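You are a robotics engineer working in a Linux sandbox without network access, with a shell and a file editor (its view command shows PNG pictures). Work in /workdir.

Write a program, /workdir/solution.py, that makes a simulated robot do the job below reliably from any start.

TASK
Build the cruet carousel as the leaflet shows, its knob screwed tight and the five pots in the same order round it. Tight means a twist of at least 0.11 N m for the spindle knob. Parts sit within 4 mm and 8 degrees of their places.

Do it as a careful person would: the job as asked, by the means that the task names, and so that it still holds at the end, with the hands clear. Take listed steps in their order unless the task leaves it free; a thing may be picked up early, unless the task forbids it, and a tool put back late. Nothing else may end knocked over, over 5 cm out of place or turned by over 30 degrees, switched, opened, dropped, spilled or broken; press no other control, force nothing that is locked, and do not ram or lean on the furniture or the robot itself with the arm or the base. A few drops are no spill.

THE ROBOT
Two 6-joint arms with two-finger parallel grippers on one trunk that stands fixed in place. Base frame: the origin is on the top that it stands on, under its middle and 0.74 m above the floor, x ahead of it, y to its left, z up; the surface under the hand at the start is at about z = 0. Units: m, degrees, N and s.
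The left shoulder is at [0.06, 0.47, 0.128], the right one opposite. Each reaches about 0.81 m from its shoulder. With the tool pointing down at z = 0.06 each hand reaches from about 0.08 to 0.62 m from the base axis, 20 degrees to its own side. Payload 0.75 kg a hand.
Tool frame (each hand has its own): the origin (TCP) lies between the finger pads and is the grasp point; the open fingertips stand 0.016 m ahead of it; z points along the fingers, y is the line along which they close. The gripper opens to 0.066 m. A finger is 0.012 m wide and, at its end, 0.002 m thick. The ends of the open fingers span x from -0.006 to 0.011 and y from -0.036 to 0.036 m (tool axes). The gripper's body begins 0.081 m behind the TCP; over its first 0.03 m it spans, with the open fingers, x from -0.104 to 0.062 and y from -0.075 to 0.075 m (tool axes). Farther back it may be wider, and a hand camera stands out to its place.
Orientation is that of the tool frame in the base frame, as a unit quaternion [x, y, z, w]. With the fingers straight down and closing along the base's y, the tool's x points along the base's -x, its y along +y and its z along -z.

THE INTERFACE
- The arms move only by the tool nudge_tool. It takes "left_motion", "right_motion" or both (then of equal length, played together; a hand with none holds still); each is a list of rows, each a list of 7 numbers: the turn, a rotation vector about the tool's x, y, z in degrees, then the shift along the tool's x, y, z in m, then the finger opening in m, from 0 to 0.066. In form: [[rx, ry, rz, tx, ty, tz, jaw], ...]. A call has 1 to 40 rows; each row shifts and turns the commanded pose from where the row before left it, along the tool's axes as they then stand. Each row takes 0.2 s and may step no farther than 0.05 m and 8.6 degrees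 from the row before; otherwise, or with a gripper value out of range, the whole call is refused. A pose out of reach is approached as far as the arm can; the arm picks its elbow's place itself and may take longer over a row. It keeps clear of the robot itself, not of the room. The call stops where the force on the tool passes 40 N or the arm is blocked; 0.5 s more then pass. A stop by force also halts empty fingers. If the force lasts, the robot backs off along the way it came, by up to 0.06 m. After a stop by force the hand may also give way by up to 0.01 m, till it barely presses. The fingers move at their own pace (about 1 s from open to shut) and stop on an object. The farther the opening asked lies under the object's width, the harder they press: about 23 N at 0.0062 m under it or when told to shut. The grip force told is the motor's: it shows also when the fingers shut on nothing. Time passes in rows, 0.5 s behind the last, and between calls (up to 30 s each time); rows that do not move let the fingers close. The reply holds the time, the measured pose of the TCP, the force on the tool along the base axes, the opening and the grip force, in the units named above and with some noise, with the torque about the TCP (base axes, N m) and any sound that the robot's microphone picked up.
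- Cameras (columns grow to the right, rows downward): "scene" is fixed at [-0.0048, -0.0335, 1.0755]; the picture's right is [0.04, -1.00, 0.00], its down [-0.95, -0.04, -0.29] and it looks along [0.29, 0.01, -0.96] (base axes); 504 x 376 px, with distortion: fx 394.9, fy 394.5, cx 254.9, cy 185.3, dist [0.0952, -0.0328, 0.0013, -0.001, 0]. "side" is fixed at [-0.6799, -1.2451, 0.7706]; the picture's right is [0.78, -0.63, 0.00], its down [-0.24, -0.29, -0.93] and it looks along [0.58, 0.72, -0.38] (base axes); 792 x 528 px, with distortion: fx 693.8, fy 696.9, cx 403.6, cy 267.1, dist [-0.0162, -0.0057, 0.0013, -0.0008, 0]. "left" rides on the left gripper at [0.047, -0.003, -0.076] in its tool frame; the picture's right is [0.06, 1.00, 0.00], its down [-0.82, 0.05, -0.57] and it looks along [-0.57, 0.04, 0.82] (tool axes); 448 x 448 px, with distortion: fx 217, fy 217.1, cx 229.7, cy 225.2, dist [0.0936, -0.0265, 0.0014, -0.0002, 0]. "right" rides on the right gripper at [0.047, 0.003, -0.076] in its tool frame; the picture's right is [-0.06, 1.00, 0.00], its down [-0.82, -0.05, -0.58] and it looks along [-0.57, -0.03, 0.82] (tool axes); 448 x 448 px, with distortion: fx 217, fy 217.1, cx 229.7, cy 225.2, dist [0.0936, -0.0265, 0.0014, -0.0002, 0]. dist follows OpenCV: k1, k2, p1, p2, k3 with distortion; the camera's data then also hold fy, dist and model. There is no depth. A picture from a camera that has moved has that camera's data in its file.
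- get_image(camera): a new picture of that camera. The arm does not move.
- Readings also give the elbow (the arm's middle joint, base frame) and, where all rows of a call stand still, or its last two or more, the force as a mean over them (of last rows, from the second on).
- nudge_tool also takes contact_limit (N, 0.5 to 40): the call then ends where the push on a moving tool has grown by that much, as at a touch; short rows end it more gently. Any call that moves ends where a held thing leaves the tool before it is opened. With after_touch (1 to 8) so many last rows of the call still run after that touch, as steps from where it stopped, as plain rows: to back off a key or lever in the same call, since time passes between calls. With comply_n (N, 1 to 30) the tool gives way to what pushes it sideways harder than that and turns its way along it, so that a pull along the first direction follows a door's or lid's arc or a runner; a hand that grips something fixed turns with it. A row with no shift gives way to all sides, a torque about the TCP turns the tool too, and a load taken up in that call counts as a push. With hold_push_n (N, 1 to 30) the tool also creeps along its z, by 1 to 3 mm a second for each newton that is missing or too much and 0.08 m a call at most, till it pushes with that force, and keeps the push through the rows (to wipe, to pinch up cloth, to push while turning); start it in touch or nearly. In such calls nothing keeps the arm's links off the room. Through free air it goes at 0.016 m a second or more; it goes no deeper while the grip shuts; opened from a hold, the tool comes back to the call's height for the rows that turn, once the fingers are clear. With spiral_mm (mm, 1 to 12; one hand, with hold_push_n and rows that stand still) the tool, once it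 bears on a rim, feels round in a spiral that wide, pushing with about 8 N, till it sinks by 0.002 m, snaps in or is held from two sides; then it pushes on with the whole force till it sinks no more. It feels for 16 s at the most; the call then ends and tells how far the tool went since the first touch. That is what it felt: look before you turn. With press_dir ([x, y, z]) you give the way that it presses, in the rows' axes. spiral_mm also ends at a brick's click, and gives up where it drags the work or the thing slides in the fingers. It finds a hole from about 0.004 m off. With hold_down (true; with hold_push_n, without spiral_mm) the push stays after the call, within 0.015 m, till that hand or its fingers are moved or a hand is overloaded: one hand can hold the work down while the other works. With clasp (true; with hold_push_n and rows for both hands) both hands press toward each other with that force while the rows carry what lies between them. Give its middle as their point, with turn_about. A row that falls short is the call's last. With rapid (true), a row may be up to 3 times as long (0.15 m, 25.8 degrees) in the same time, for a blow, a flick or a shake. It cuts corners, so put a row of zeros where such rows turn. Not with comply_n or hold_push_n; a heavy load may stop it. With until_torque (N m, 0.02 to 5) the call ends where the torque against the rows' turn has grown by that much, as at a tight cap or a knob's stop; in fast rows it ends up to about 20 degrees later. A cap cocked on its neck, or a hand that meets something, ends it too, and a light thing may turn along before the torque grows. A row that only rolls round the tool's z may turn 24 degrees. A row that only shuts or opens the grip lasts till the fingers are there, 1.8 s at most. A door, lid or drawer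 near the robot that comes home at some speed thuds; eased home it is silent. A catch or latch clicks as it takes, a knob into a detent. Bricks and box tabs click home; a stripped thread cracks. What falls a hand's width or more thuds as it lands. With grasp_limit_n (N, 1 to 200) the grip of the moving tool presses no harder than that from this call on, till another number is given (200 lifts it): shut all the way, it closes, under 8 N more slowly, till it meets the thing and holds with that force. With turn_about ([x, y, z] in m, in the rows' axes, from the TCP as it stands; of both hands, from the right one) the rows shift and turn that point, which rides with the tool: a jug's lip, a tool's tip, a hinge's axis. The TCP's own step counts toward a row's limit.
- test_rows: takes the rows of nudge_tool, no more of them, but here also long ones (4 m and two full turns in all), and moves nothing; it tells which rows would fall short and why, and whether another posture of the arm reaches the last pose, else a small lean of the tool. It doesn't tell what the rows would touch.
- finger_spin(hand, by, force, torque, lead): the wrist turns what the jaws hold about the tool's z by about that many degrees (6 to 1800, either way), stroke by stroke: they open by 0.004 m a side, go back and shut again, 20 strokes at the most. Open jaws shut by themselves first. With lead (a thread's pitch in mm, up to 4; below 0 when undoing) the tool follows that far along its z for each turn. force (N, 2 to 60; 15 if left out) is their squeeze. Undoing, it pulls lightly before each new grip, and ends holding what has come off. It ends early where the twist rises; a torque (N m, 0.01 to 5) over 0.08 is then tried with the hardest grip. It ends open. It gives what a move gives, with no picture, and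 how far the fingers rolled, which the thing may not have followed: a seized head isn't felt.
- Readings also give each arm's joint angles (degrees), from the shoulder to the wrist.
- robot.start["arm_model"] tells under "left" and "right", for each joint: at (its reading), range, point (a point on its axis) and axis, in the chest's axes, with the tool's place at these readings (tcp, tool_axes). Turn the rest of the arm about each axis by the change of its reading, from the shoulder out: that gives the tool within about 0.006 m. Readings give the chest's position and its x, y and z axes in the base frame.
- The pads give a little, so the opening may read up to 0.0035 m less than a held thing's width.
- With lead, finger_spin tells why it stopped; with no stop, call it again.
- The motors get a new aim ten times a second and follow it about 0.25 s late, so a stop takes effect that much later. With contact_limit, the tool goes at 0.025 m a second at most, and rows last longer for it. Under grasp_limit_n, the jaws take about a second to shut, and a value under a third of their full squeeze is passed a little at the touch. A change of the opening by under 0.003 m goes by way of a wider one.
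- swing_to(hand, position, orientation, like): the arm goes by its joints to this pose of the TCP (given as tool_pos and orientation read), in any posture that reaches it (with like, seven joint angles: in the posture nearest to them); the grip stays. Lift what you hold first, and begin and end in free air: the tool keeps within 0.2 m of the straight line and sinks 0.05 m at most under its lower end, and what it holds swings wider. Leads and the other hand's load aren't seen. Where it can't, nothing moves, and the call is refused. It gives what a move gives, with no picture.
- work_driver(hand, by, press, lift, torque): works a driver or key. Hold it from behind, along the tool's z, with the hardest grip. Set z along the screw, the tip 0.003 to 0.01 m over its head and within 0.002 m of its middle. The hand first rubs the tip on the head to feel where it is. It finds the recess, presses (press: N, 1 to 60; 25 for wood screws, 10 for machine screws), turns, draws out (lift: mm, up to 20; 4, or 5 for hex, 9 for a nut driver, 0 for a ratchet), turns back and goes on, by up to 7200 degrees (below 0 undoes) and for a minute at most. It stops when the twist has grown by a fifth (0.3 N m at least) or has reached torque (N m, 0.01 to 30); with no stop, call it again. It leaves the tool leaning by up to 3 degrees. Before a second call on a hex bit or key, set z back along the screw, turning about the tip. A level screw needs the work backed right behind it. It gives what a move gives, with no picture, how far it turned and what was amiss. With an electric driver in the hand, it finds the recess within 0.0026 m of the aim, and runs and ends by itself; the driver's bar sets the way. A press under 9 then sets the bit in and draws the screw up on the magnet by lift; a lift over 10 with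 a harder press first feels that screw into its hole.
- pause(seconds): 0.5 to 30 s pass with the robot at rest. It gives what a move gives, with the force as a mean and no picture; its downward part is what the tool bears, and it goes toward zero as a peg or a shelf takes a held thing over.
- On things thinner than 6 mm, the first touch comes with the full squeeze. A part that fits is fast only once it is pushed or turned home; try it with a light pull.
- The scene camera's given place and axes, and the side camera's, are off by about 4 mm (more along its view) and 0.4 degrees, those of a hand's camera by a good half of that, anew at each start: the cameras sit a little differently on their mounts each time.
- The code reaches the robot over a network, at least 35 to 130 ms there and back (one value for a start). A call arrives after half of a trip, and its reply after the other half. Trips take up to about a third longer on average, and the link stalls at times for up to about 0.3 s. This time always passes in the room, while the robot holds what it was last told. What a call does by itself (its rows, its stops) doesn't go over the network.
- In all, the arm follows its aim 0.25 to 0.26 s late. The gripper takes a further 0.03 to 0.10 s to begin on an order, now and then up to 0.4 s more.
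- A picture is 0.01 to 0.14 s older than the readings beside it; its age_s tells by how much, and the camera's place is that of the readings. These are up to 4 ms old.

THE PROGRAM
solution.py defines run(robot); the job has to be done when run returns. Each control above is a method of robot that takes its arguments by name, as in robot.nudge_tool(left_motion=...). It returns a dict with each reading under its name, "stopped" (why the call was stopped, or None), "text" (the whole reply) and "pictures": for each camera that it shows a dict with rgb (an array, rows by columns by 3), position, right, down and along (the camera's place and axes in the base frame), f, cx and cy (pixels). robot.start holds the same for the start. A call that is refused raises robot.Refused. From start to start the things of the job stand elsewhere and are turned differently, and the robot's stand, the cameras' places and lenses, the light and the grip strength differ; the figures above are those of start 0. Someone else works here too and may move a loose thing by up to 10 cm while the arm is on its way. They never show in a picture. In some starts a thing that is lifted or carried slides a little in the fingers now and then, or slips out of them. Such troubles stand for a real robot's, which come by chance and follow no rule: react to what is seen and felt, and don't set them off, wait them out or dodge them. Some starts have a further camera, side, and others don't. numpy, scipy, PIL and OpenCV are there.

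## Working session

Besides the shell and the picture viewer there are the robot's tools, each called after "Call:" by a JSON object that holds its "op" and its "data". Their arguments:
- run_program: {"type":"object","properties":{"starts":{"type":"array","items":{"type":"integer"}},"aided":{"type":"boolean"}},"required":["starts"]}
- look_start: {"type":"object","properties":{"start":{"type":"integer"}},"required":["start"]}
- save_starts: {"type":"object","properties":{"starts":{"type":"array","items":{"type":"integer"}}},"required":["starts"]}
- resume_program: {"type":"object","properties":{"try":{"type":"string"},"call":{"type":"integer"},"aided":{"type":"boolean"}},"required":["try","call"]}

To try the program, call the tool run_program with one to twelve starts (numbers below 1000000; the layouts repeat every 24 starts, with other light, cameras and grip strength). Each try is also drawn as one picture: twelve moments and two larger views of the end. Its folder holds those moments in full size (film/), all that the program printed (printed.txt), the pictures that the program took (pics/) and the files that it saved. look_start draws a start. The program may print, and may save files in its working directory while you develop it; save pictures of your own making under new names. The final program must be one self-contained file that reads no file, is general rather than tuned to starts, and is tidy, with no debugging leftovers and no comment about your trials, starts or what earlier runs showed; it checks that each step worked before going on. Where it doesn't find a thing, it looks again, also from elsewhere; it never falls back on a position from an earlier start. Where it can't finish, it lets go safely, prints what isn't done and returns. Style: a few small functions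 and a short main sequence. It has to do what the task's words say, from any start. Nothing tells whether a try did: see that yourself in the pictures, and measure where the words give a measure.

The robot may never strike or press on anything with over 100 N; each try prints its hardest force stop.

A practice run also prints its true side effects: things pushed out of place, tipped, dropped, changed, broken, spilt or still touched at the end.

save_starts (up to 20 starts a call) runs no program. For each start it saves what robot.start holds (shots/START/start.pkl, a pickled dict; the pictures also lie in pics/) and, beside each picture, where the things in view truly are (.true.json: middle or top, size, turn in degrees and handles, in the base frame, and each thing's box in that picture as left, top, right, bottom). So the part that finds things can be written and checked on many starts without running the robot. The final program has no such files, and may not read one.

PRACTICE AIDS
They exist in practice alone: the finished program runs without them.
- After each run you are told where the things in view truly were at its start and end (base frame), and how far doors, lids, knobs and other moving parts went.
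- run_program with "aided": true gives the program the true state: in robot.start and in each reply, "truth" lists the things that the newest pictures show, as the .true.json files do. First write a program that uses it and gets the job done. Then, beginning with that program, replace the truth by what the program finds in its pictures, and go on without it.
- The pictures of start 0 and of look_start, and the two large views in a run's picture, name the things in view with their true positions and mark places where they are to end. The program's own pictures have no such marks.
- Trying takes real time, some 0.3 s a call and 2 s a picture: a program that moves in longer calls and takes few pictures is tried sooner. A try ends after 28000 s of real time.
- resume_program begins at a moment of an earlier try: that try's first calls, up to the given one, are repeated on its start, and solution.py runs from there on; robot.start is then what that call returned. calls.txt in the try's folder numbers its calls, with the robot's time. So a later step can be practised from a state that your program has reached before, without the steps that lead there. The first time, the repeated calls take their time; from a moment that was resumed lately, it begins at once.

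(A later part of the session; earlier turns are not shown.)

Call:
{"op": "run_program", "data": {"starts": [35,36,62,39,41,43,46,32,33,34,49,51], "aided": true}}

```text
start 35: the program ran to its end; ended at 1149 s after 454 calls; force stops 0; side effects: none; picture: runs/025_start35/film.png
truly, at the start (base frame, m): cruet stand base middle [0.329, 0.019, 0.051], turned -9.0 degrees; roller middle [0.203, 0.416, 0.017], turned -118.0 degrees; roller middle [0.54, 0.355, 0.012], turned -66.0 degrees; roller middle [0.432, 0.323, 0.017], turned -170.0 degrees; roller middle [0.532, 0.275, 0.012], turned 61.0 degrees; roller middle [0.078, 0.327, 0.012], turned 118.0 degrees; roller middle [0.113, 0.278, 0.012], turned 175.0 degrees; cruet platter middle [0.361, -0.275, 0.028], turned -90.0 degrees; soy cruet middle [0.458, 0.46, 0.043], turned 143.0 degrees; vinegar cruet middle [0.262, 0.34, 0.048], turned -16.0 degrees; salt shaker middle [0.426, 0.374, 0.037], turned 2.0 degrees; pepper shaker middle [0.35, 0.384, 0.037], turned 52.0 degrees; chilli pot middle [0.339, 0.213, 0.028], turned -142.0 degrees; chilli pot lid middle [0.134, -0.286, 0.016], turned 123.0 degrees; spindle knob middle [0.104, -0.041, 0.014], turned 145.0 degrees; roller tray middle [0.321, 0.295, 0.013], turned -90.0 degrees
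truly, at the end (base frame, m): cruet stand base middle [0.277, 0.041, 0.051], turned -35.0 degrees; roller middle [0.284, 0.115, 0.032], turned 85.0 degrees; roller middle [0.344, 0.072, 0.032], turned 25.0 degrees; roller middle [0.271, -0.033, 0.032], turned -95.0 degrees; roller middle [0.216, 0.084, 0.032], turned 145.0 degrees; roller middle [0.338, -0.001, 0.032], turned -35.0 degrees; cruet platter middle [0.277, 0.04, 0.067], turned -77.0 degrees; soy cruet middle [0.231, -0.016, 0.093], turned -6.0 degrees; vinegar cruet middle [0.317, -0.023, 0.093], turned 37.0 degrees; salt shaker middle [0.209, 0.068, 0.082], turned 165.0 degrees; pepper shaker middle [0.283, 0.115, 0.082], turned 128.0 degrees; chilli pot middle [0.349, 0.057, 0.073], turned -98.0 degrees; chilli pot lid middle [0.349, 0.056, 0.103], turned -180.0 degrees; spindle knob middle [0.277, 0.041, 0.105], turned 127.0 degrees

start 36: the program ran to its end; ended at 1007 s after 439 calls; force stops 0; side effects: none; picture: runs/025_start36/film.png
truly, at the start (base frame, m): cruet stand base middle [0.354, 0.037, 0.051], turned -89.0 degrees; roller middle [0.574, 0.52, 0.012], turned 103.0 degrees; roller middle [0.344, 0.461, 0.017], turned -113.0 degrees; roller middle [0.364, 0.232, 0.017], turned -179.0 degrees; roller middle [0.41, 0.301, 0.017], turned -133.0 degrees; roller middle [0.081, 0.202, 0.012], turned 3.0 degrees; roller middle [0.461, 0.185, 0.012], turned 105.0 degrees; cruet platter middle [0.411, -0.225, 0.028], turned -90.0 degrees; soy cruet middle [0.644, 0.458, 0.043], turned -53.0 degrees; vinegar cruet middle [0.605, 0.379, 0.043], turned 111.0 degrees; salt shaker middle [0.487, 0.302, 0.037], turned -95.0 degrees; pepper shaker middle [0.329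, 0.382, 0.037], turned -34.0 degrees; chilli pot middle [0.153, 0.177, 0.023], turned -62.0 degrees; chilli pot lid middle [0.062, -0.226, 0.014], turned -101.0 degrees; spindle knob middle [0.138, -0.133, 0.014], turned 43.0 degrees; platter tray middle [0.371, -0.225, 0.006], turned -90.0 degrees
truly, at the end (base frame, m): cruet stand base middle [0.345, 0.047, 0.051], turned -96.0 degrees; roller middle [0.337, -0.026, 0.032], turned 84.0 degrees; roller middle [0.413, 0.077, 0.032], turned -156.0 degrees; roller middle [0.286, 0.091, 0.032], turned 144.0 degrees; roller middle [0.278, 0.018, 0.032], turned -156.0 degrees; cruet platter middle [0.345, 0.047, 0.067], turned -50.0 degrees; soy cruet middle [0.327, -0.025, 0.093], turned -128.0 degrees; vinegar cruet middle [0.409, 0.008, 0.093], turned -10.0 degrees; salt shaker middle [0.272, 0.042, 0.082], turned 101.0 degrees; pepper shaker middle [0.318, 0.115, 0.082], turned 115.0 degrees; chilli pot middle [0.401, 0.094, 0.073], turned 65.0 degrees; chilli pot lid middle [0.401, 0.094, 0.103], turned -73.0 degrees; spindle knob middle [0.345, 0.047, 0.105], turned 107.0 degrees; roller tray middle [0.37, 0.345, 0.013], turned -90.0 degrees

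start 62: the program ran to its end; ended at 1242 s after 543 calls; force stops 0; side effects: none; picture: runs/025_start62/film.png
truly, at the start (base frame, m): cruet stand base middle [0.308, 0.01, 0.051], turned -90.0 degrees; roller middle [0.296, 0.121, 0.012], turned -135.0 degrees; roller middle [0.109, 0.131, 0.012], turned -71.0 degrees; roller middle [0.271, 0.335, 0.017], turned 155.0 degrees; roller middle [0.51, 0.468, 0.012], turned -120.0 degrees; roller middle [0.337, 0.174, 0.017], turned -71.0 degrees; roller middle [0.121, 0.012, 0.012], turned 160.0 degrees; cruet platter middle [0.361, -0.275, 0.028], turned -90.0 degrees; soy cruet middle [0.207, 0.362, 0.048], turned 17.0 degrees; vinegar cruet middle [0.556, 0.336, 0.043], turned -84.0 degrees; salt shaker middle [0.121, 0.208, 0.032], turned 31.0 degrees; pepper shaker middle [0.383, 0.384, 0.037], turned -174.0 degrees; chilli pot middle [0.226, 0.276, 0.028], turned -26.0 degrees; chilli pot lid middle [0.102, -0.296, 0.014], turned -38.0 degrees; spindle knob middle [0.091, -0.188, 0.014], turned 118.0 degrees; platter tray middle [0.321, -0.275, 0.006], turned -90.0 degrees
truly, at the end (base frame, m): cruet stand base middle [0.309, 0.011, 0.051], turned -89.0 degrees; roller middle [0.31, -0.063, 0.032], turned 91.0 degrees; roller middle [0.307, 0.085, 0.032], turned -89.0 degrees; roller middle [0.371, 0.049, 0.032], turned -149.0 degrees; roller middle [0.374, -0.025, 0.032], turned 151.0 degrees; cruet platter middle [0.308, 0.011, 0.067], turned -51.0 degrees; soy cruet middle [0.289, -0.06, 0.093], turned 34.0 degrees; vinegar cruet middle [0.37, -0.031, 0.093], turned -125.0 degrees; salt shaker middle [0.234, 0.008, 0.082], turned -98.0 degrees; pepper shaker middle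 [0.281, 0.081, 0.082], turned -66.0 degrees; chilli pot middle [0.366, 0.056, 0.073], turned 109.0 degrees; chilli pot lid middle [0.366, 0.056, 0.103], turned 44.0 degrees; spindle knob middle [0.309, 0.011, 0.105], turned 97.0 degrees

start 39: the program ran to its end; ended at 1635 s after 683 calls; force stops 0; side effects: none; picture: runs/025_start39/film.png
truly, at the start (base frame, m): cruet stand base middle [0.343, 0.029, 0.051], turned -87.0 degrees; roller middle [0.026, 0.207, 0.012], turned 116.0 degrees; roller middle [0.169, -0.053, 0.012], turned -176.0 degrees; roller middle [0.379, 0.395, 0.017], turned 10.0 degrees; roller middle [0.181, 0.344, 0.017], turned -140.0 degrees; roller middle [0.309, 0.476, 0.012], turned -8.0 degrees; roller middle [0.366, 0.222, 0.017], turned -41.0 degrees; cruet platter middle [0.351, -0.238, 0.028], turned -89.0 degrees; soy cruet middle [0.278, 0.459, 0.043], turned 95.0 degrees; vinegar cruet middle [0.266, 0.338, 0.048], turned 120.0 degrees; salt shaker middle [0.397, 0.507, 0.032], turned 35.0 degrees; pepper shaker middle [0.074, 0.338, 0.032], turned -178.0 degrees; chilli pot middle [0.345, 0.322, 0.028], turned -82.0 degrees; chilli pot lid middle [0.147, 0.014, 0.014], turned 133.0 degrees; spindle knob middle [0.178, -0.216, 0.019], turned 167.0 degrees; platter tray middle [0.311, -0.239, 0.006], turned -89.0 degrees
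truly, at the end (base frame, m): cruet stand base middle [0.307, 0.053, 0.051], turned -102.0 degrees; roller middle [0.236, 0.029, 0.032], turned 18.0 degrees; roller middle [0.292, -0.019, 0.032], turned 78.0 degrees; roller middle [0.362, 0.003, 0.032], turned 138.0 degrees; roller middle [0.322, 0.124, 0.032], turned 78.0 degrees; roller middle [0.252, 0.102, 0.032], turned -42.0 degrees; roller middle [0.376, 0.076, 0.032], turned 18.0 degrees; cruet platter middle [0.307, 0.052, 0.067], turned -63.0 degrees; soy cruet middle [0.272, -0.014, 0.093], turned -124.0 degrees; vinegar cruet middle [0.358, 0.0, 0.093], turned 131.0 degrees; salt shaker middle [0.235, 0.065, 0.082], turned 176.0 degrees; pepper shaker middle [0.297, 0.125, 0.082], turned -10.0 degrees; chilli pot middle [0.373, 0.085, 0.073], turned -23.0 degrees; chilli pot lid middle [0.372, 0.085, 0.103], turned -122.0 degrees; spindle knob middle [0.307, 0.053, 0.105], turned 39.0 degrees

start 41: the program ran to its end; ended at 471 s after 235 calls; force stops 0; side effects: none; picture: runs/025_start41/film.png
truly, at the start (base frame, m): cruet stand base middle [0.337, -0.015, 0.051], turned -90.0 degrees; roller middle [0.385, 0.347, 0.017], turned -16.0 degrees; roller middle [0.484, 0.041, 0.012], turned 67.0 degrees; roller middle [0.168, 0.064, 0.012], turned -66.0 degrees; roller middle [0.248, 0.187, 0.017], turned -83.0 degrees; roller middle [0.365, 0.18, 0.017], turned 59.0 degrees; roller middle [0.344, 0.244, 0.017], turned -117.0 degrees; cruet platter middle [0.38, -0.282, 0.028], turned -71.0 degrees; soy cruet middle [0.239, 0.478, 0.043], turned -22.0 degrees; vinegar cruet middle [0.485, 0.379, 0.048], turned 121.0 degrees; salt shaker middle [0.605, 0.271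, 0.032], turned 13.0 degrees; pepper shaker middle [0.64, 0.43, 0.032], turned -49.0 degrees; chilli pot middle [0.406, 0.286, 0.028], turned 13.0 degrees; chilli pot lid middle [0.121, -0.128, 0.014], turned 85.0 degrees; spindle knob middle [0.503, -0.045, 0.014], turned -75.0 degrees; platter tray middle [0.371, -0.275, 0.006], turned -90.0 degrees
truly, at the end (base frame, m): cruet stand base middle [0.337, -0.015, 0.051], turned -90.0 degrees; roller middle [0.337, 0.059, 0.032], turned -89.0 degrees; roller middle [0.336, -0.088, 0.032], turned 90.0 degrees; roller middle [0.4, -0.052, 0.032], turned 150.0 degrees; roller middle [0.401, 0.022, 0.032], turned 31.0 degrees; roller middle [0.272, -0.052, 0.032], turned 30.0 degrees; roller middle [0.273, 0.022, 0.032], turned 150.0 degrees; cruet platter middle [0.336, -0.015, 0.067], turned -44.0 degrees; soy cruet middle [0.239, 0.478, 0.043], turned -22.0 degrees; vinegar cruet middle [0.485, 0.379, 0.048], turned 121.0 degrees; salt shaker middle [0.605, 0.271, 0.032], turned 13.0 degrees; pepper shaker middle [0.64, 0.43, 0.032], turned -49.0 degrees; chilli pot middle [0.406, 0.287, 0.028], turned 13.0 degrees; chilli pot lid middle [0.121, -0.128, 0.014], turned 85.0 degrees; spindle knob middle [0.503, -0.045, 0.014], turned -75.0 degrees
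FAILED no grip on the knob is free
Traceback (most recent call last):
  File "solution.py", line 2126, in run
    try: assemble(world)
         ~~~~~~~~^^^^^^^
  File "solution.py", line 2032, in assemble
    advance(world, thing)
    ~~~~~~~^^^^^^^^^^^^^^
  File "solution.py", line 1989, in advance
    rough = next_move(world, thing, seats_for(world, thing))
  File "solution.py", line 834, in next_move
    raise Failed(f'no grip on the {thing.kind} is free')
<run_path>.Failed: no grip on the knob is free

start 43: the program ran to its end; ended at 993 s after 355 calls; force stops 0; side effects: none; picture: runs/025_start43/film.png
truly, at the start (base frame, m): cruet stand base middle [0.353, 0.052, 0.051], turned -100.0 degrees; roller middle [0.029, 0.211, 0.012], turned -11.0 degrees; roller middle [0.203, 0.179, 0.012], turned -150.0 degrees; roller middle [0.414, 0.341, 0.017], turned 174.0 degrees; roller middle [0.336, 0.227, 0.017], turned -148.0 degrees; roller middle [0.184, -0.02, 0.012], turned -82.0 degrees; roller middle [0.077, 0.06, 0.012], turned -42.0 degrees; cruet platter middle [0.361, -0.225, 0.028], turned -90.0 degrees; soy cruet middle [0.436, 0.429, 0.048], turned -90.0 degrees; vinegar cruet middle [0.55, 0.3, 0.043], turned 31.0 degrees; salt shaker middle [0.482, 0.552, 0.032], turned -142.0 degrees; pepper shaker middle [0.335, 0.429, 0.037], turned -46.0 degrees; chilli pot middle [0.247, 0.376, 0.028], turned 132.0 degrees; chilli pot lid middle [0.056, -0.234, 0.014], turned 163.0 degrees; spindle knob middle [0.19, -0.325, 0.019], turned 120.0 degrees; platter tray middle [0.321, -0.225, 0.006], turned -90.0 degrees
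truly, at the end (base frame, m): cruet stand base middle [0.353, 0.052, 0.051], turned -100.0 degrees; roller middle [0.422, 0.078, 0.032], turned 20.0 degrees; roller middle [0.203, 0.179, 0.012], turned -150.0 degrees; roller middle [0.366, 0.124, 0.032], turned -101.0 degrees; roller middle [0.34, -0.021, 0.032], turned 81.0 degrees; roller middle [0.41, 0.004, 0.032], turned 140.0 degrees; roller middle [0.283, 0.027, 0.032], turned 20.0 degrees; cruet platter middle [0.361, -0.225, 0.028], turned -90.0 degrees; soy cruet middle [0.436, 0.428, 0.048], turned -90.0 degrees; vinegar cruet middle [0.55, 0.3, 0.043], turned 31.0 degrees; salt shaker middle [0.482, 0.552, 0.032], turned -142.0 degrees; pepper shaker middle [0.335, 0.429, 0.037], turned -46.0 degrees; chilli pot middle [0.246, 0.376, 0.028], turned 132.0 degrees; chilli pot lid middle [0.056, -0.234, 0.014], turned 163.0 degrees; spindle knob middle [0.19, -0.325, 0.019], turned 120.0 degrees; roller tray middle [0.32, 0.345, 0.013], turned -90.0 degrees
FAILED the roller is not where it was
Traceback (most recent call last):
  File "solution.py", line 2126, in run
    try: assemble(world)
         ~~~~~~~~^^^^^^^
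  File "solution.py", line 2032, in assemble
    advance(world, thing)
    ~~~~~~~^^^^^^^^^^^^^^
  File "solution.py", line 1999, in advance
    pick(world, choice)
    ~~~~^^^^^^^^^^^^^^^
  File "solution.py", line 1757, in pick
    confirm(world, look(arm), thing)
    ~~~~~~~^^^^^^^^^^^^^^^^^^^^^^^^^
  File "solution.py", line 1606, in confirm
    raise Failed(f'the {thing.kind} is not where it was')
<run_path>.Failed: the roller is not where it was

start 46: the program ran to its end; ended at 2299 s after 942 calls; force stops 0; side effects: none; picture: runs/025_start46/film.png
truly, at the start (base frame, m): cruet stand base middle [0.305, -0.061, 0.051], turned -90.0 degrees; roller middle [0.22, 0.052, 0.012], turned 166.0 degrees; roller middle [0.467, 0.054, 0.012], turned 36.0 degrees; roller middle [0.079, -0.044, 0.012], turned -65.0 degrees; roller middle [0.303, 0.469, 0.012], turned -87.0 degrees; roller middle [0.236, 0.172, 0.017], turned -1.0 degrees; roller middle [0.409, 0.415, 0.012], turned -113.0 degrees; cruet platter middle [0.361, -0.325, 0.028], turned -90.0 degrees; soy cruet middle [0.337, 0.297, 0.048], turned -153.0 degrees; vinegar cruet middle [0.442, 0.206, 0.048], turned 67.0 degrees; salt shaker middle [0.517, 0.439, 0.032], turned -133.0 degrees; pepper shaker middle [0.404, 0.353, 0.028], turned -118.0 degrees; chilli pot middle [0.558, 0.314, 0.023], turned -155.0 degrees; chilli pot lid middle [0.09, -0.298, 0.014], turned 25.0 degrees; spindle knob middle [0.188, -0.448, 0.019], turned -39.0 degrees; cruet carousel leaflet middle [0.603, -0.015, 0.133], turned -94.0 degrees
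truly, at the end (base frame, m): cruet stand base middle [0.329, -0.013, 0.051], turned -90.0 degrees; roller middle [0.394, -0.049, 0.032], turned -30.0 degrees; roller middle [0.467, 0.054, 0.012], turned 36.0 degrees; roller middle [0.33, -0.086, 0.032], turned -91.0 degrees; roller middle [0.266, 0.024, 0.032], turned 150.0 degrees; roller middle [0.265, -0.051, 0.032], turned -150.0 degrees; roller middle [0.393, 0.025, 0.032], turned -151.0 degrees; cruet platter middle [0.361, -0.325, 0.028], turned -90.0 degrees; soy cruet middle [0.337, 0.297, 0.048], turned -153.0 degrees; vinegar cruet middle [0.442, 0.206, 0.048], turned 67.0 degrees; salt shaker middle [0.517, 0.439, 0.032], turned -133.0 degrees; pepper shaker middle [0.404, 0.353, 0.028], turned -118.0 degrees; chilli pot middle [0.558, 0.314, 0.023], turned -155.0 degrees; chilli pot lid middle [0.09, -0.298, 0.014], turned 25.0 degrees; spindle knob middle [0.188, -0.448, 0.019], turned -39.0 degrees; platter tray middle [0.321, -0.325, 0.006], turned -90.0 degrees
FAILED the roller is not where it was
Traceback (most recent call last):
  File "solution.py", line 2126, in run
    try: assemble(world)
         ~~~~~~~~^^^^^^^
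  File "solution.py", line 2032, in assemble
    advance(world, thing)
    ~~~~~~~^^^^^^^^^^^^^^
  File "solution.py", line 1999, in advance
    pick(world, choice)
    ~~~~^^^^^^^^^^^^^^^
  File "solution.py", line 1757, in pick
    confirm(world, look(arm), thing)
    ~~~~~~~^^^^^^^^^^^^^^^^^^^^^^^^^
  File "solution.py", line 1606, in confirm
    raise Failed(f'the {thing.kind} is not where it was')
<run_path>.Failed: the roller is not where it was

start 32: the program ran to its end; ended at 875 s after 383 calls; force stops 0; side effects: none; picture: runs/025_start32/film.png
truly, at the start (base frame, m): cruet stand base middle [0.198, 0.007, 0.051], turned 82.0 degrees; roller middle [0.303, 0.23, 0.017], turned -78.0 degrees; roller middle [0.092, 0.156, 0.012], turned -95.0 degrees; roller middle [0.43, -0.059, 0.012], turned -10.0 degrees; roller middle [0.077, 0.213, 0.012], turned -125.0 degrees; roller middle [0.254, 0.477, 0.012], turned 41.0 degrees; roller middle [0.191, 0.273, 0.017], turned -169.0 degrees; cruet platter middle [0.361, -0.275, 0.028], turned -90.0 degrees; soy cruet middle [0.25, 0.408, 0.048], turned 78.0 degrees; vinegar cruet middle [0.392, 0.086, 0.043], turned 132.0 degrees; salt shaker middle [0.364, 0.371, 0.037], turned 38.0 degrees; pepper shaker middle [0.541, 0.307, 0.032], turned -30.0 degrees; chilli pot middle [0.369, 0.202, 0.028], turned -104.0 degrees; chilli pot lid middle [0.08, -0.325, 0.014], turned 82.0 degrees; spindle knob middle [0.184, -0.273, 0.019], turned 6.0 degrees; roller tray middle [0.321, 0.295, 0.013], turned -90.0 degrees
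truly, at the end (base frame, m): cruet stand base middle [0.198, 0.007, 0.051], turned 82.0 degrees; roller middle [0.267, 0.035, 0.032], turned -158.0 degrees; roller middle [0.188, -0.067, 0.032], turned -98.0 degrees; roller middle [0.129, -0.022, 0.032], turned -157.0 degrees; roller middle [0.208, 0.079, 0.032], turned 82.0 degrees; roller middle [0.139, 0.052, 0.032], turned -38.0 degrees; cruet platter middle [0.198, 0.007, 0.067], turned -37.0 degrees; soy cruet middle [0.197, -0.067, 0.093], turned -15.0 degrees; vinegar cruet middle [0.267, -0.016, 0.093], turned 138.0 degrees; salt shaker middle [0.128, -0.016, 0.082], turned -122.0 degrees; pepper shaker middle [0.155, 0.067, 0.082], turned 127.0 degrees; chilli pot middle [0.242, 0.065, 0.073], turned 11.0 degrees; chilli pot lid middle [0.242, 0.065, 0.103], turned -68.0 degrees; spindle knob middle [0.198, 0.007, 0.105], turned 98.0 degrees

start 33: the program ran to its end; ended at 1756 s after 1001 calls; force stops 1, the hardest at 40 N; side effects: none; picture: runs/025_start33/film.png
truly, at the start (base frame, m): cruet stand base middle [0.238, 0.033, 0.051], turned 92.0 degrees; roller middle [0.534, 0.384, 0.012], turned -103.0 degrees; roller middle [0.377, 0.312, 0.017], turned -103.0 degrees; roller middle [0.269, 0.49, 0.012], turned 6.0 degrees; roller middle [0.226, 0.351, 0.017], turned -63.0 degrees; roller middle [0.028, 0.181, 0.012], turned 140.0 degrees; roller middle [0.366, 0.189, 0.017], turned -48.0 degrees; cruet platter middle [0.361, -0.275, 0.028], turned -90.0 degrees; soy cruet middle [0.325, 0.381, 0.048], turned 137.0 degrees; vinegar cruet middle [0.38, 0.489, 0.043], turned -16.0 degrees; salt shaker middle [0.431, 0.389, 0.037], turned 4.0 degrees; pepper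 shaker middle [0.583, 0.279, 0.032], turned -39.0 degrees; chilli pot middle [0.391, -0.031, 0.023], turned -56.0 degrees; chilli pot lid middle [0.046, -0.185, 0.014], turned 5.0 degrees; spindle knob middle [0.263, -0.113, 0.014], turned 30.0 degrees; platter tray middle [0.321, -0.275, 0.006], turned -90.0 degrees
truly, at the end (base frame, m): cruet stand base middle [0.233, 0.03, 0.051], turned 96.0 degrees; roller middle [0.165, 0.06, 0.032], turned 157.0 degrees; roller middle [0.292, 0.074, 0.032], turned -144.0 degrees; roller middle [0.225, 0.104, 0.032], turned 96.0 degrees; roller middle [0.242, -0.043, 0.032], turned -84.0 degrees; roller middle [0.174, -0.014, 0.032], turned 36.0 degrees; roller middle [0.301, 0.001, 0.032], turned -24.0 degrees; cruet platter middle [0.233, 0.031, 0.067], turned 47.0 degrees; soy cruet middle [0.249, -0.042, 0.093], turned 58.0 degrees; vinegar cruet middle [0.307, 0.022, 0.093], turned -39.0 degrees; salt shaker middle [0.431, 0.389, 0.037], turned 4.0 degrees; pepper shaker middle [0.187, 0.076, 0.078], turned 61.0 degrees; chilli pot middle [0.391, -0.031, 0.023], turned -56.0 degrees; chilli pot lid middle [0.046, -0.185, 0.014], turned 5.0 degrees; spindle knob middle [0.233, 0.03, 0.105], turned 39.0 degrees; roller tray middle [0.321, 0.295, 0.013], turned -90.0 degrees
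Traceback (most recent call last):
  File "solution.py", line 2126, in run
    try: assemble(world)
         ~~~~~~~~^^^^^^^
  File "solution.py", line 2031, in assemble
    thing = next_part(world, to_do[0])
  File "solution.py", line 1980, in next_part
    search_for(world, kind)
    ~~~~~~~~~~^^^^^^^^^^^^^
  File "solution.py", line 1642, in search_for
    sweep(world, [kind], range_)
    ~~~~~^^^^^^^^^^^^^^^^^^^^^^^
  File "solution.py", line 1626, in sweep
    view = look_at(world, arm, last, range_)
  File "solution.py", line 1509, in look_at
    return look(arm)
  File "solution.py", line 1179, in look
    picture = arm.robot.get_image(camera=arm.side)['pictures'][arm.side]
              ~~~~~~~~~~~~~~~~~~~^^^^^^^^^^^^^^^^^
  File "solution.py", line 2068, in call
    if Spy.calls > 1000: raise RuntimeError('call cap')
                         ^^^^^^^^^^^^^^^^^^^^^^^^^^^^^^
RuntimeError: call cap

start 34: the program ran to its end; ended at 952 s after 408 calls; force stops 0; side effects: none; picture: runs/025_start34/film.png
truly, at the start (base frame, m): cruet stand base middle [0.308, 0.01, 0.051], turned -90.0 degrees; roller middle [0.173, 0.259, 0.017], turned 135.0 degrees; roller middle [0.373, 0.485, 0.012], turned -46.0 degrees; roller middle [0.16, 0.015, 0.012], turned 90.0 degrees; roller middle [0.467, 0.421, 0.017], turned 115.0 degrees; roller middle [0.446, 0.095, 0.012], turned -44.0 degrees; roller middle [0.432, 0.314, 0.017], turned 48.0 degrees; cruet platter middle [0.333, -0.31, 0.028], turned -88.0 degrees; soy cruet middle [0.639, 0.255, 0.043], turned -162.0 degrees; vinegar cruet middle [0.345, 0.314, 0.048], turned -85.0 degrees; salt shaker middle [0.353, 0.192, 0.037], turned -29.0 degrees; pepper shaker middle [0.103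, 0.171, 0.032], turned 179.0 degrees; chilli pot middle [0.085, 0.338, 0.023], turned -134.0 degrees; chilli pot lid middle [0.184, -0.281, 0.019], turned 91.0 degrees; spindle knob middle [0.119, -0.123, 0.014], turned -42.0 degrees; platter tray middle [0.293, -0.311, 0.006], turned -88.0 degrees
truly, at the end (base frame, m): cruet stand base middle [0.299, 0.019, 0.051], turned -94.0 degrees; roller middle [0.294, -0.056, 0.032], turned -94.0 degrees; roller middle [0.305, 0.093, 0.032], turned 85.0 degrees; roller middle [0.361, -0.023, 0.032], turned -35.0 degrees; roller middle [0.238, 0.06, 0.032], turned 146.0 degrees; roller middle [0.234, -0.013, 0.032], turned -154.0 degrees; roller middle [0.366, 0.051, 0.032], turned 25.0 degrees; cruet platter middle [0.3, 0.018, 0.067], turned -57.0 degrees; soy cruet middle [0.272, -0.049, 0.093], turned 139.0 degrees; vinegar cruet middle [0.358, -0.03, 0.093], turned -99.0 degrees; salt shaker middle [0.226, 0.022, 0.082], turned -177.0 degrees; pepper shaker middle [0.281, 0.09, 0.082], turned -7.0 degrees; chilli pot middle [0.362, 0.057, 0.073], turned -26.0 degrees; chilli pot lid middle [0.363, 0.056, 0.103], turned 136.0 degrees; spindle knob middle [0.299, 0.019, 0.105], turned -71.0 degrees; platter tray middle [0.293, -0.311, 0.006], turned -88.0 degrees

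start 49: the program ran to its end; ended at 972 s after 425 calls; force stops 0; side effects: none; picture: runs/025_start49/film.png
truly, at the start (base frame, m): cruet stand base middle [0.304, -0.045, 0.051], turned -94.0 degrees; roller middle [0.31, 0.267, 0.017], turned -105.0 degrees; roller middle [0.444, 0.041, 0.012], turned 160.0 degrees; roller middle [0.378, 0.36, 0.017], turned 100.0 degrees; roller middle [0.153, 0.073, 0.012], turned 102.0 degrees; roller middle [0.246, 0.169, 0.017], turned -122.0 degrees; roller middle [0.099, 0.16, 0.012], turned -133.0 degrees; cruet platter middle [0.352, -0.359, 0.028], turned -88.0 degrees; soy cruet middle [0.347, 0.199, 0.048], turned -174.0 degrees; vinegar cruet middle [0.599, 0.262, 0.043], turned 69.0 degrees; salt shaker middle [0.526, 0.205, 0.032], turned -93.0 degrees; pepper shaker middle [0.231, 0.465, 0.032], turned -96.0 degrees; chilli pot middle [0.369, 0.291, 0.028], turned -16.0 degrees; chilli pot lid middle [0.185, -0.355, 0.019], turned 116.0 degrees; spindle knob middle [0.104, 0.01, 0.014], turned -49.0 degrees; roller tray middle [0.321, 0.245, 0.013], turned -90.0 degrees
truly, at the end (base frame, m): cruet stand base middle [0.306, -0.048, 0.051], turned -96.0 degrees; roller middle [0.313, 0.025, 0.032], turned -96.0 degrees; roller middle [0.374, -0.018, 0.032], turned 24.0 degrees; roller middle [0.246, -0.004, 0.032], turned -36.0 degrees; roller middle [0.365, -0.091, 0.032], turned -37.0 degrees; roller middle [0.298, -0.121, 0.032], turned -96.0 degrees; cruet platter middle [0.305, -0.048, 0.067], turned -53.0 degrees; soy cruet middle [0.283, -0.118, 0.093], turned 146.0 degrees; vinegar cruet middle [0.366, -0.089, 0.093], turned 49.0 degrees; salt shaker middle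 [0.231, -0.049, 0.082], turned 150.0 degrees; pepper shaker middle [0.279, 0.023, 0.085], turned -13.0 degrees; chilli pot middle [0.363, -0.003, 0.073], turned -3.0 degrees; chilli pot lid middle [0.363, -0.004, 0.103], turned 13.0 degrees; spindle knob middle [0.306, -0.048, 0.105], turned -44.0 degrees; platter tray middle [0.312, -0.36, 0.006], turned -88.0 degrees

start 51: the program ran to its end; ended at 2434 s after 1001 calls; force stops 0; side effects: none; picture: runs/025_start51/film.png
truly, at the start (base frame, m): cruet stand base middle [0.365, 0.047, 0.051], turned -92.0 degrees; roller middle [0.079, 0.346, 0.012], turned 157.0 degrees; roller middle [0.324, 0.234, 0.017], turned 122.0 degrees; roller middle [0.169, 0.026, 0.012], turned 150.0 degrees; roller middle [0.25, 0.303, 0.017], turned 156.0 degrees; roller middle [0.111, 0.028, 0.012], turned -174.0 degrees; roller middle [0.162, 0.278, 0.012], turned 165.0 degrees; cruet platter middle [0.411, -0.225, 0.028], turned -90.0 degrees; soy cruet middle [0.415, 0.538, 0.043], turned 123.0 degrees; vinegar cruet middle [0.571, 0.334, 0.043], turned -132.0 degrees; salt shaker middle [0.473, 0.255, 0.037], turned 85.0 degrees; pepper shaker middle [0.358, 0.44, 0.037], turned -100.0 degrees; chilli pot middle [0.476, 0.356, 0.028], turned -50.0 degrees; chilli pot lid middle [0.177, -0.122, 0.014], turned -86.0 degrees; spindle knob middle [0.113, -0.102, 0.014], turned 32.0 degrees; platter tray middle [0.371, -0.225, 0.006], turned -90.0 degrees
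truly, at the end (base frame, m): cruet stand base middle [0.365, 0.048, 0.051], turned -92.0 degrees; roller middle [0.367, 0.122, 0.032], turned -92.0 degrees; roller middle [0.299, 0.014, 0.032], turned 28.0 degrees; roller middle [0.362, -0.025, 0.032], turned -91.0 degrees; roller middle [0.428, 0.008, 0.032], turned -32.0 degrees; roller middle [0.303, 0.087, 0.032], turned -32.0 degrees; roller middle [0.43, 0.082, 0.032], turned -152.0 degrees; cruet platter middle [0.365, 0.048, 0.067], turned -52.0 degrees; soy cruet middle [0.415, 0.538, 0.043], turned 123.0 degrees; vinegar cruet middle [0.425, 0.01, 0.097], turned -169.0 degrees; salt shaker middle [0.471, 0.256, 0.037], turned 84.0 degrees; pepper shaker middle [0.359, 0.443, 0.037], turned -101.0 degrees; chilli pot middle [0.476, 0.357, 0.028], turned -50.0 degrees; chilli pot lid middle [0.177, -0.122, 0.014], turned -86.0 degrees; spindle knob middle [0.365, 0.048, 0.105], turned 69.0 degrees; platter tray middle [0.371, -0.225, 0.006], turned -90.0 degrees
  return _methods._mean(a, axis=axis, dtype=dtype,
  ret = um.true_divide(
Traceback (most recent call last):
  File "solution.py", line 2126, in run
    try: assemble(world)
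         ~~~~~~~~^^^^^^^
  File "solution.py", line 2031, in assemble
    thing = next_part(world, to_do[0])
  File "solution.py", line 1980, in next_part
    search_for(world, kind)
    ~~~~~~~~~~^^^^^^^^^^^^^
  File "solution.py", line 1642, in search_for
    sweep(world, [kind], range_)
    ~~~~~^^^^^^^^^^^^^^^^^^^^^^^
  File "solution.py", line 1626, in sweep
    view = look_at(world, arm, last, range_)
  File "solution.py", line 1509, in look_at
    return look(arm)
  File "solution.py", line 1179, in look
    picture = arm.robot.get_image(camera=arm.side)['pictures'][arm.side]
              ~~~~~~~~~~~~~~~~~~~^^^^^^^^^^^^^^^^^
  File "solution.py", line 2068, in call
    if Spy.calls > 1000: raise RuntimeError('call cap')
                         ^^^^^^^^^^^^^^^^^^^^^^^^^^^^^^
RuntimeError: call cap
```

```bash
cd /workdir && ls && wc -l src/*.py && cat m5.py && cat build.sh
```

```text
baseviews.pkl
build.sh
cands.pkl
devarm.py
dv.py
e1.py
e2.py
e3.py
e4.py
e5.py
ev.py
full.pkl
kin.py
m1.py
m2.py
m3.py
m4.py
m5.py
m6.py
m7.py
mock.py
nv.sh
obs.pkl
old
p1.py
pics
rect.py
runs
shots
solution.py
src
start0
t1.py
t10.py
t11.py
t12.py
t13.py
t14.py
t15.py
t16.py
t17.py
t18.py
t19.py
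t2.py
t20.py
t21.py
t22.py
t23.py
t24.py
t25.py
t26.py
t27.py
t28.py
t29.py
t3.py
t30.py
t31.py
t32.py
t33.py
t34.py
t35.py
t36.py
t37.py
t38.py
t39.py
t4.py
t40.py
t41.py
t42.py
t43.py
t44.py
t45.py
t46.py
t47.py
t5.py
t6.py
t7.py
t8.py
t9.py
t_plan.py
t_plan2.py
undefined.py
util.py
v
vis0.py
wa.py
zoom.py
   135 src/a_geom.py
   161 src/b_parts.py
   181 src/c_arm.py
   368 src/d_plan.py
   354 src/e_see.py
   280 src/f_find.py
   253 src/g_look.py
   319 src/h_job.py
    52 src/x_log.py
    53 src/y_aided.py
  2156 total
RESUME = None
SPOIL = []
if 1:
    true_set_down, spoilt = set_down, set()
    def set_down(world, arm, goal):
        if SPOIL and arm.held.kind in POTS and arm.held.kind not in spoilt:
            spoilt.add(arm.held.kind); a, r = world.chance.uniform(0, 6.28), world.chance.uniform(4.5, 7) * MM
            note('SPOIL', r / MM, a / DEG)
            arm.follow(arm.line(shift(r * np.cos(a), r * np.sin(a), 0.018) @ goal), touching=True); arm.trim(shift(r * np.cos(a), r * np.sin(a), 0) @ goal, 1 * MM)
            true_set_down(world, arm, shift(r * np.cos(a), r * np.sin(a), 0) @ goal)
            return 0
        return true_set_down(world, arm, goal)
def run(robot):
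    t = robot.start.get('truth') or []; t = t['things'] if isinstance(t, dict) else t
    SPOIL.extend(x for x in t for c in ((0.31, 0.267), (0.324, 0.234)) if x['name'] == 'roller' and norm(np.subtract(x['centre'][:2], c)) < 0.002)
    try:
        if RESUME: world = restored(robot, RESUME)
        else:
            robot = Spy(robot); world = robot.world = World(robot)
            survey(world)
            for arm in world.arms[::-1]: learn_errors(world, arm)
            sweep(world, PAINTS, 0.32)
        try: assemble(world)
        except Failed as e: print('FAILED', e); traceback.print_exc()
        stand_clear(world)
    except Exception: traceback.print_exc()
cat src/[a-w]_*.py src/x_log.py "$@" > solution.py && python -c "import ast;ast.parse(open('solution.py').read())"
```

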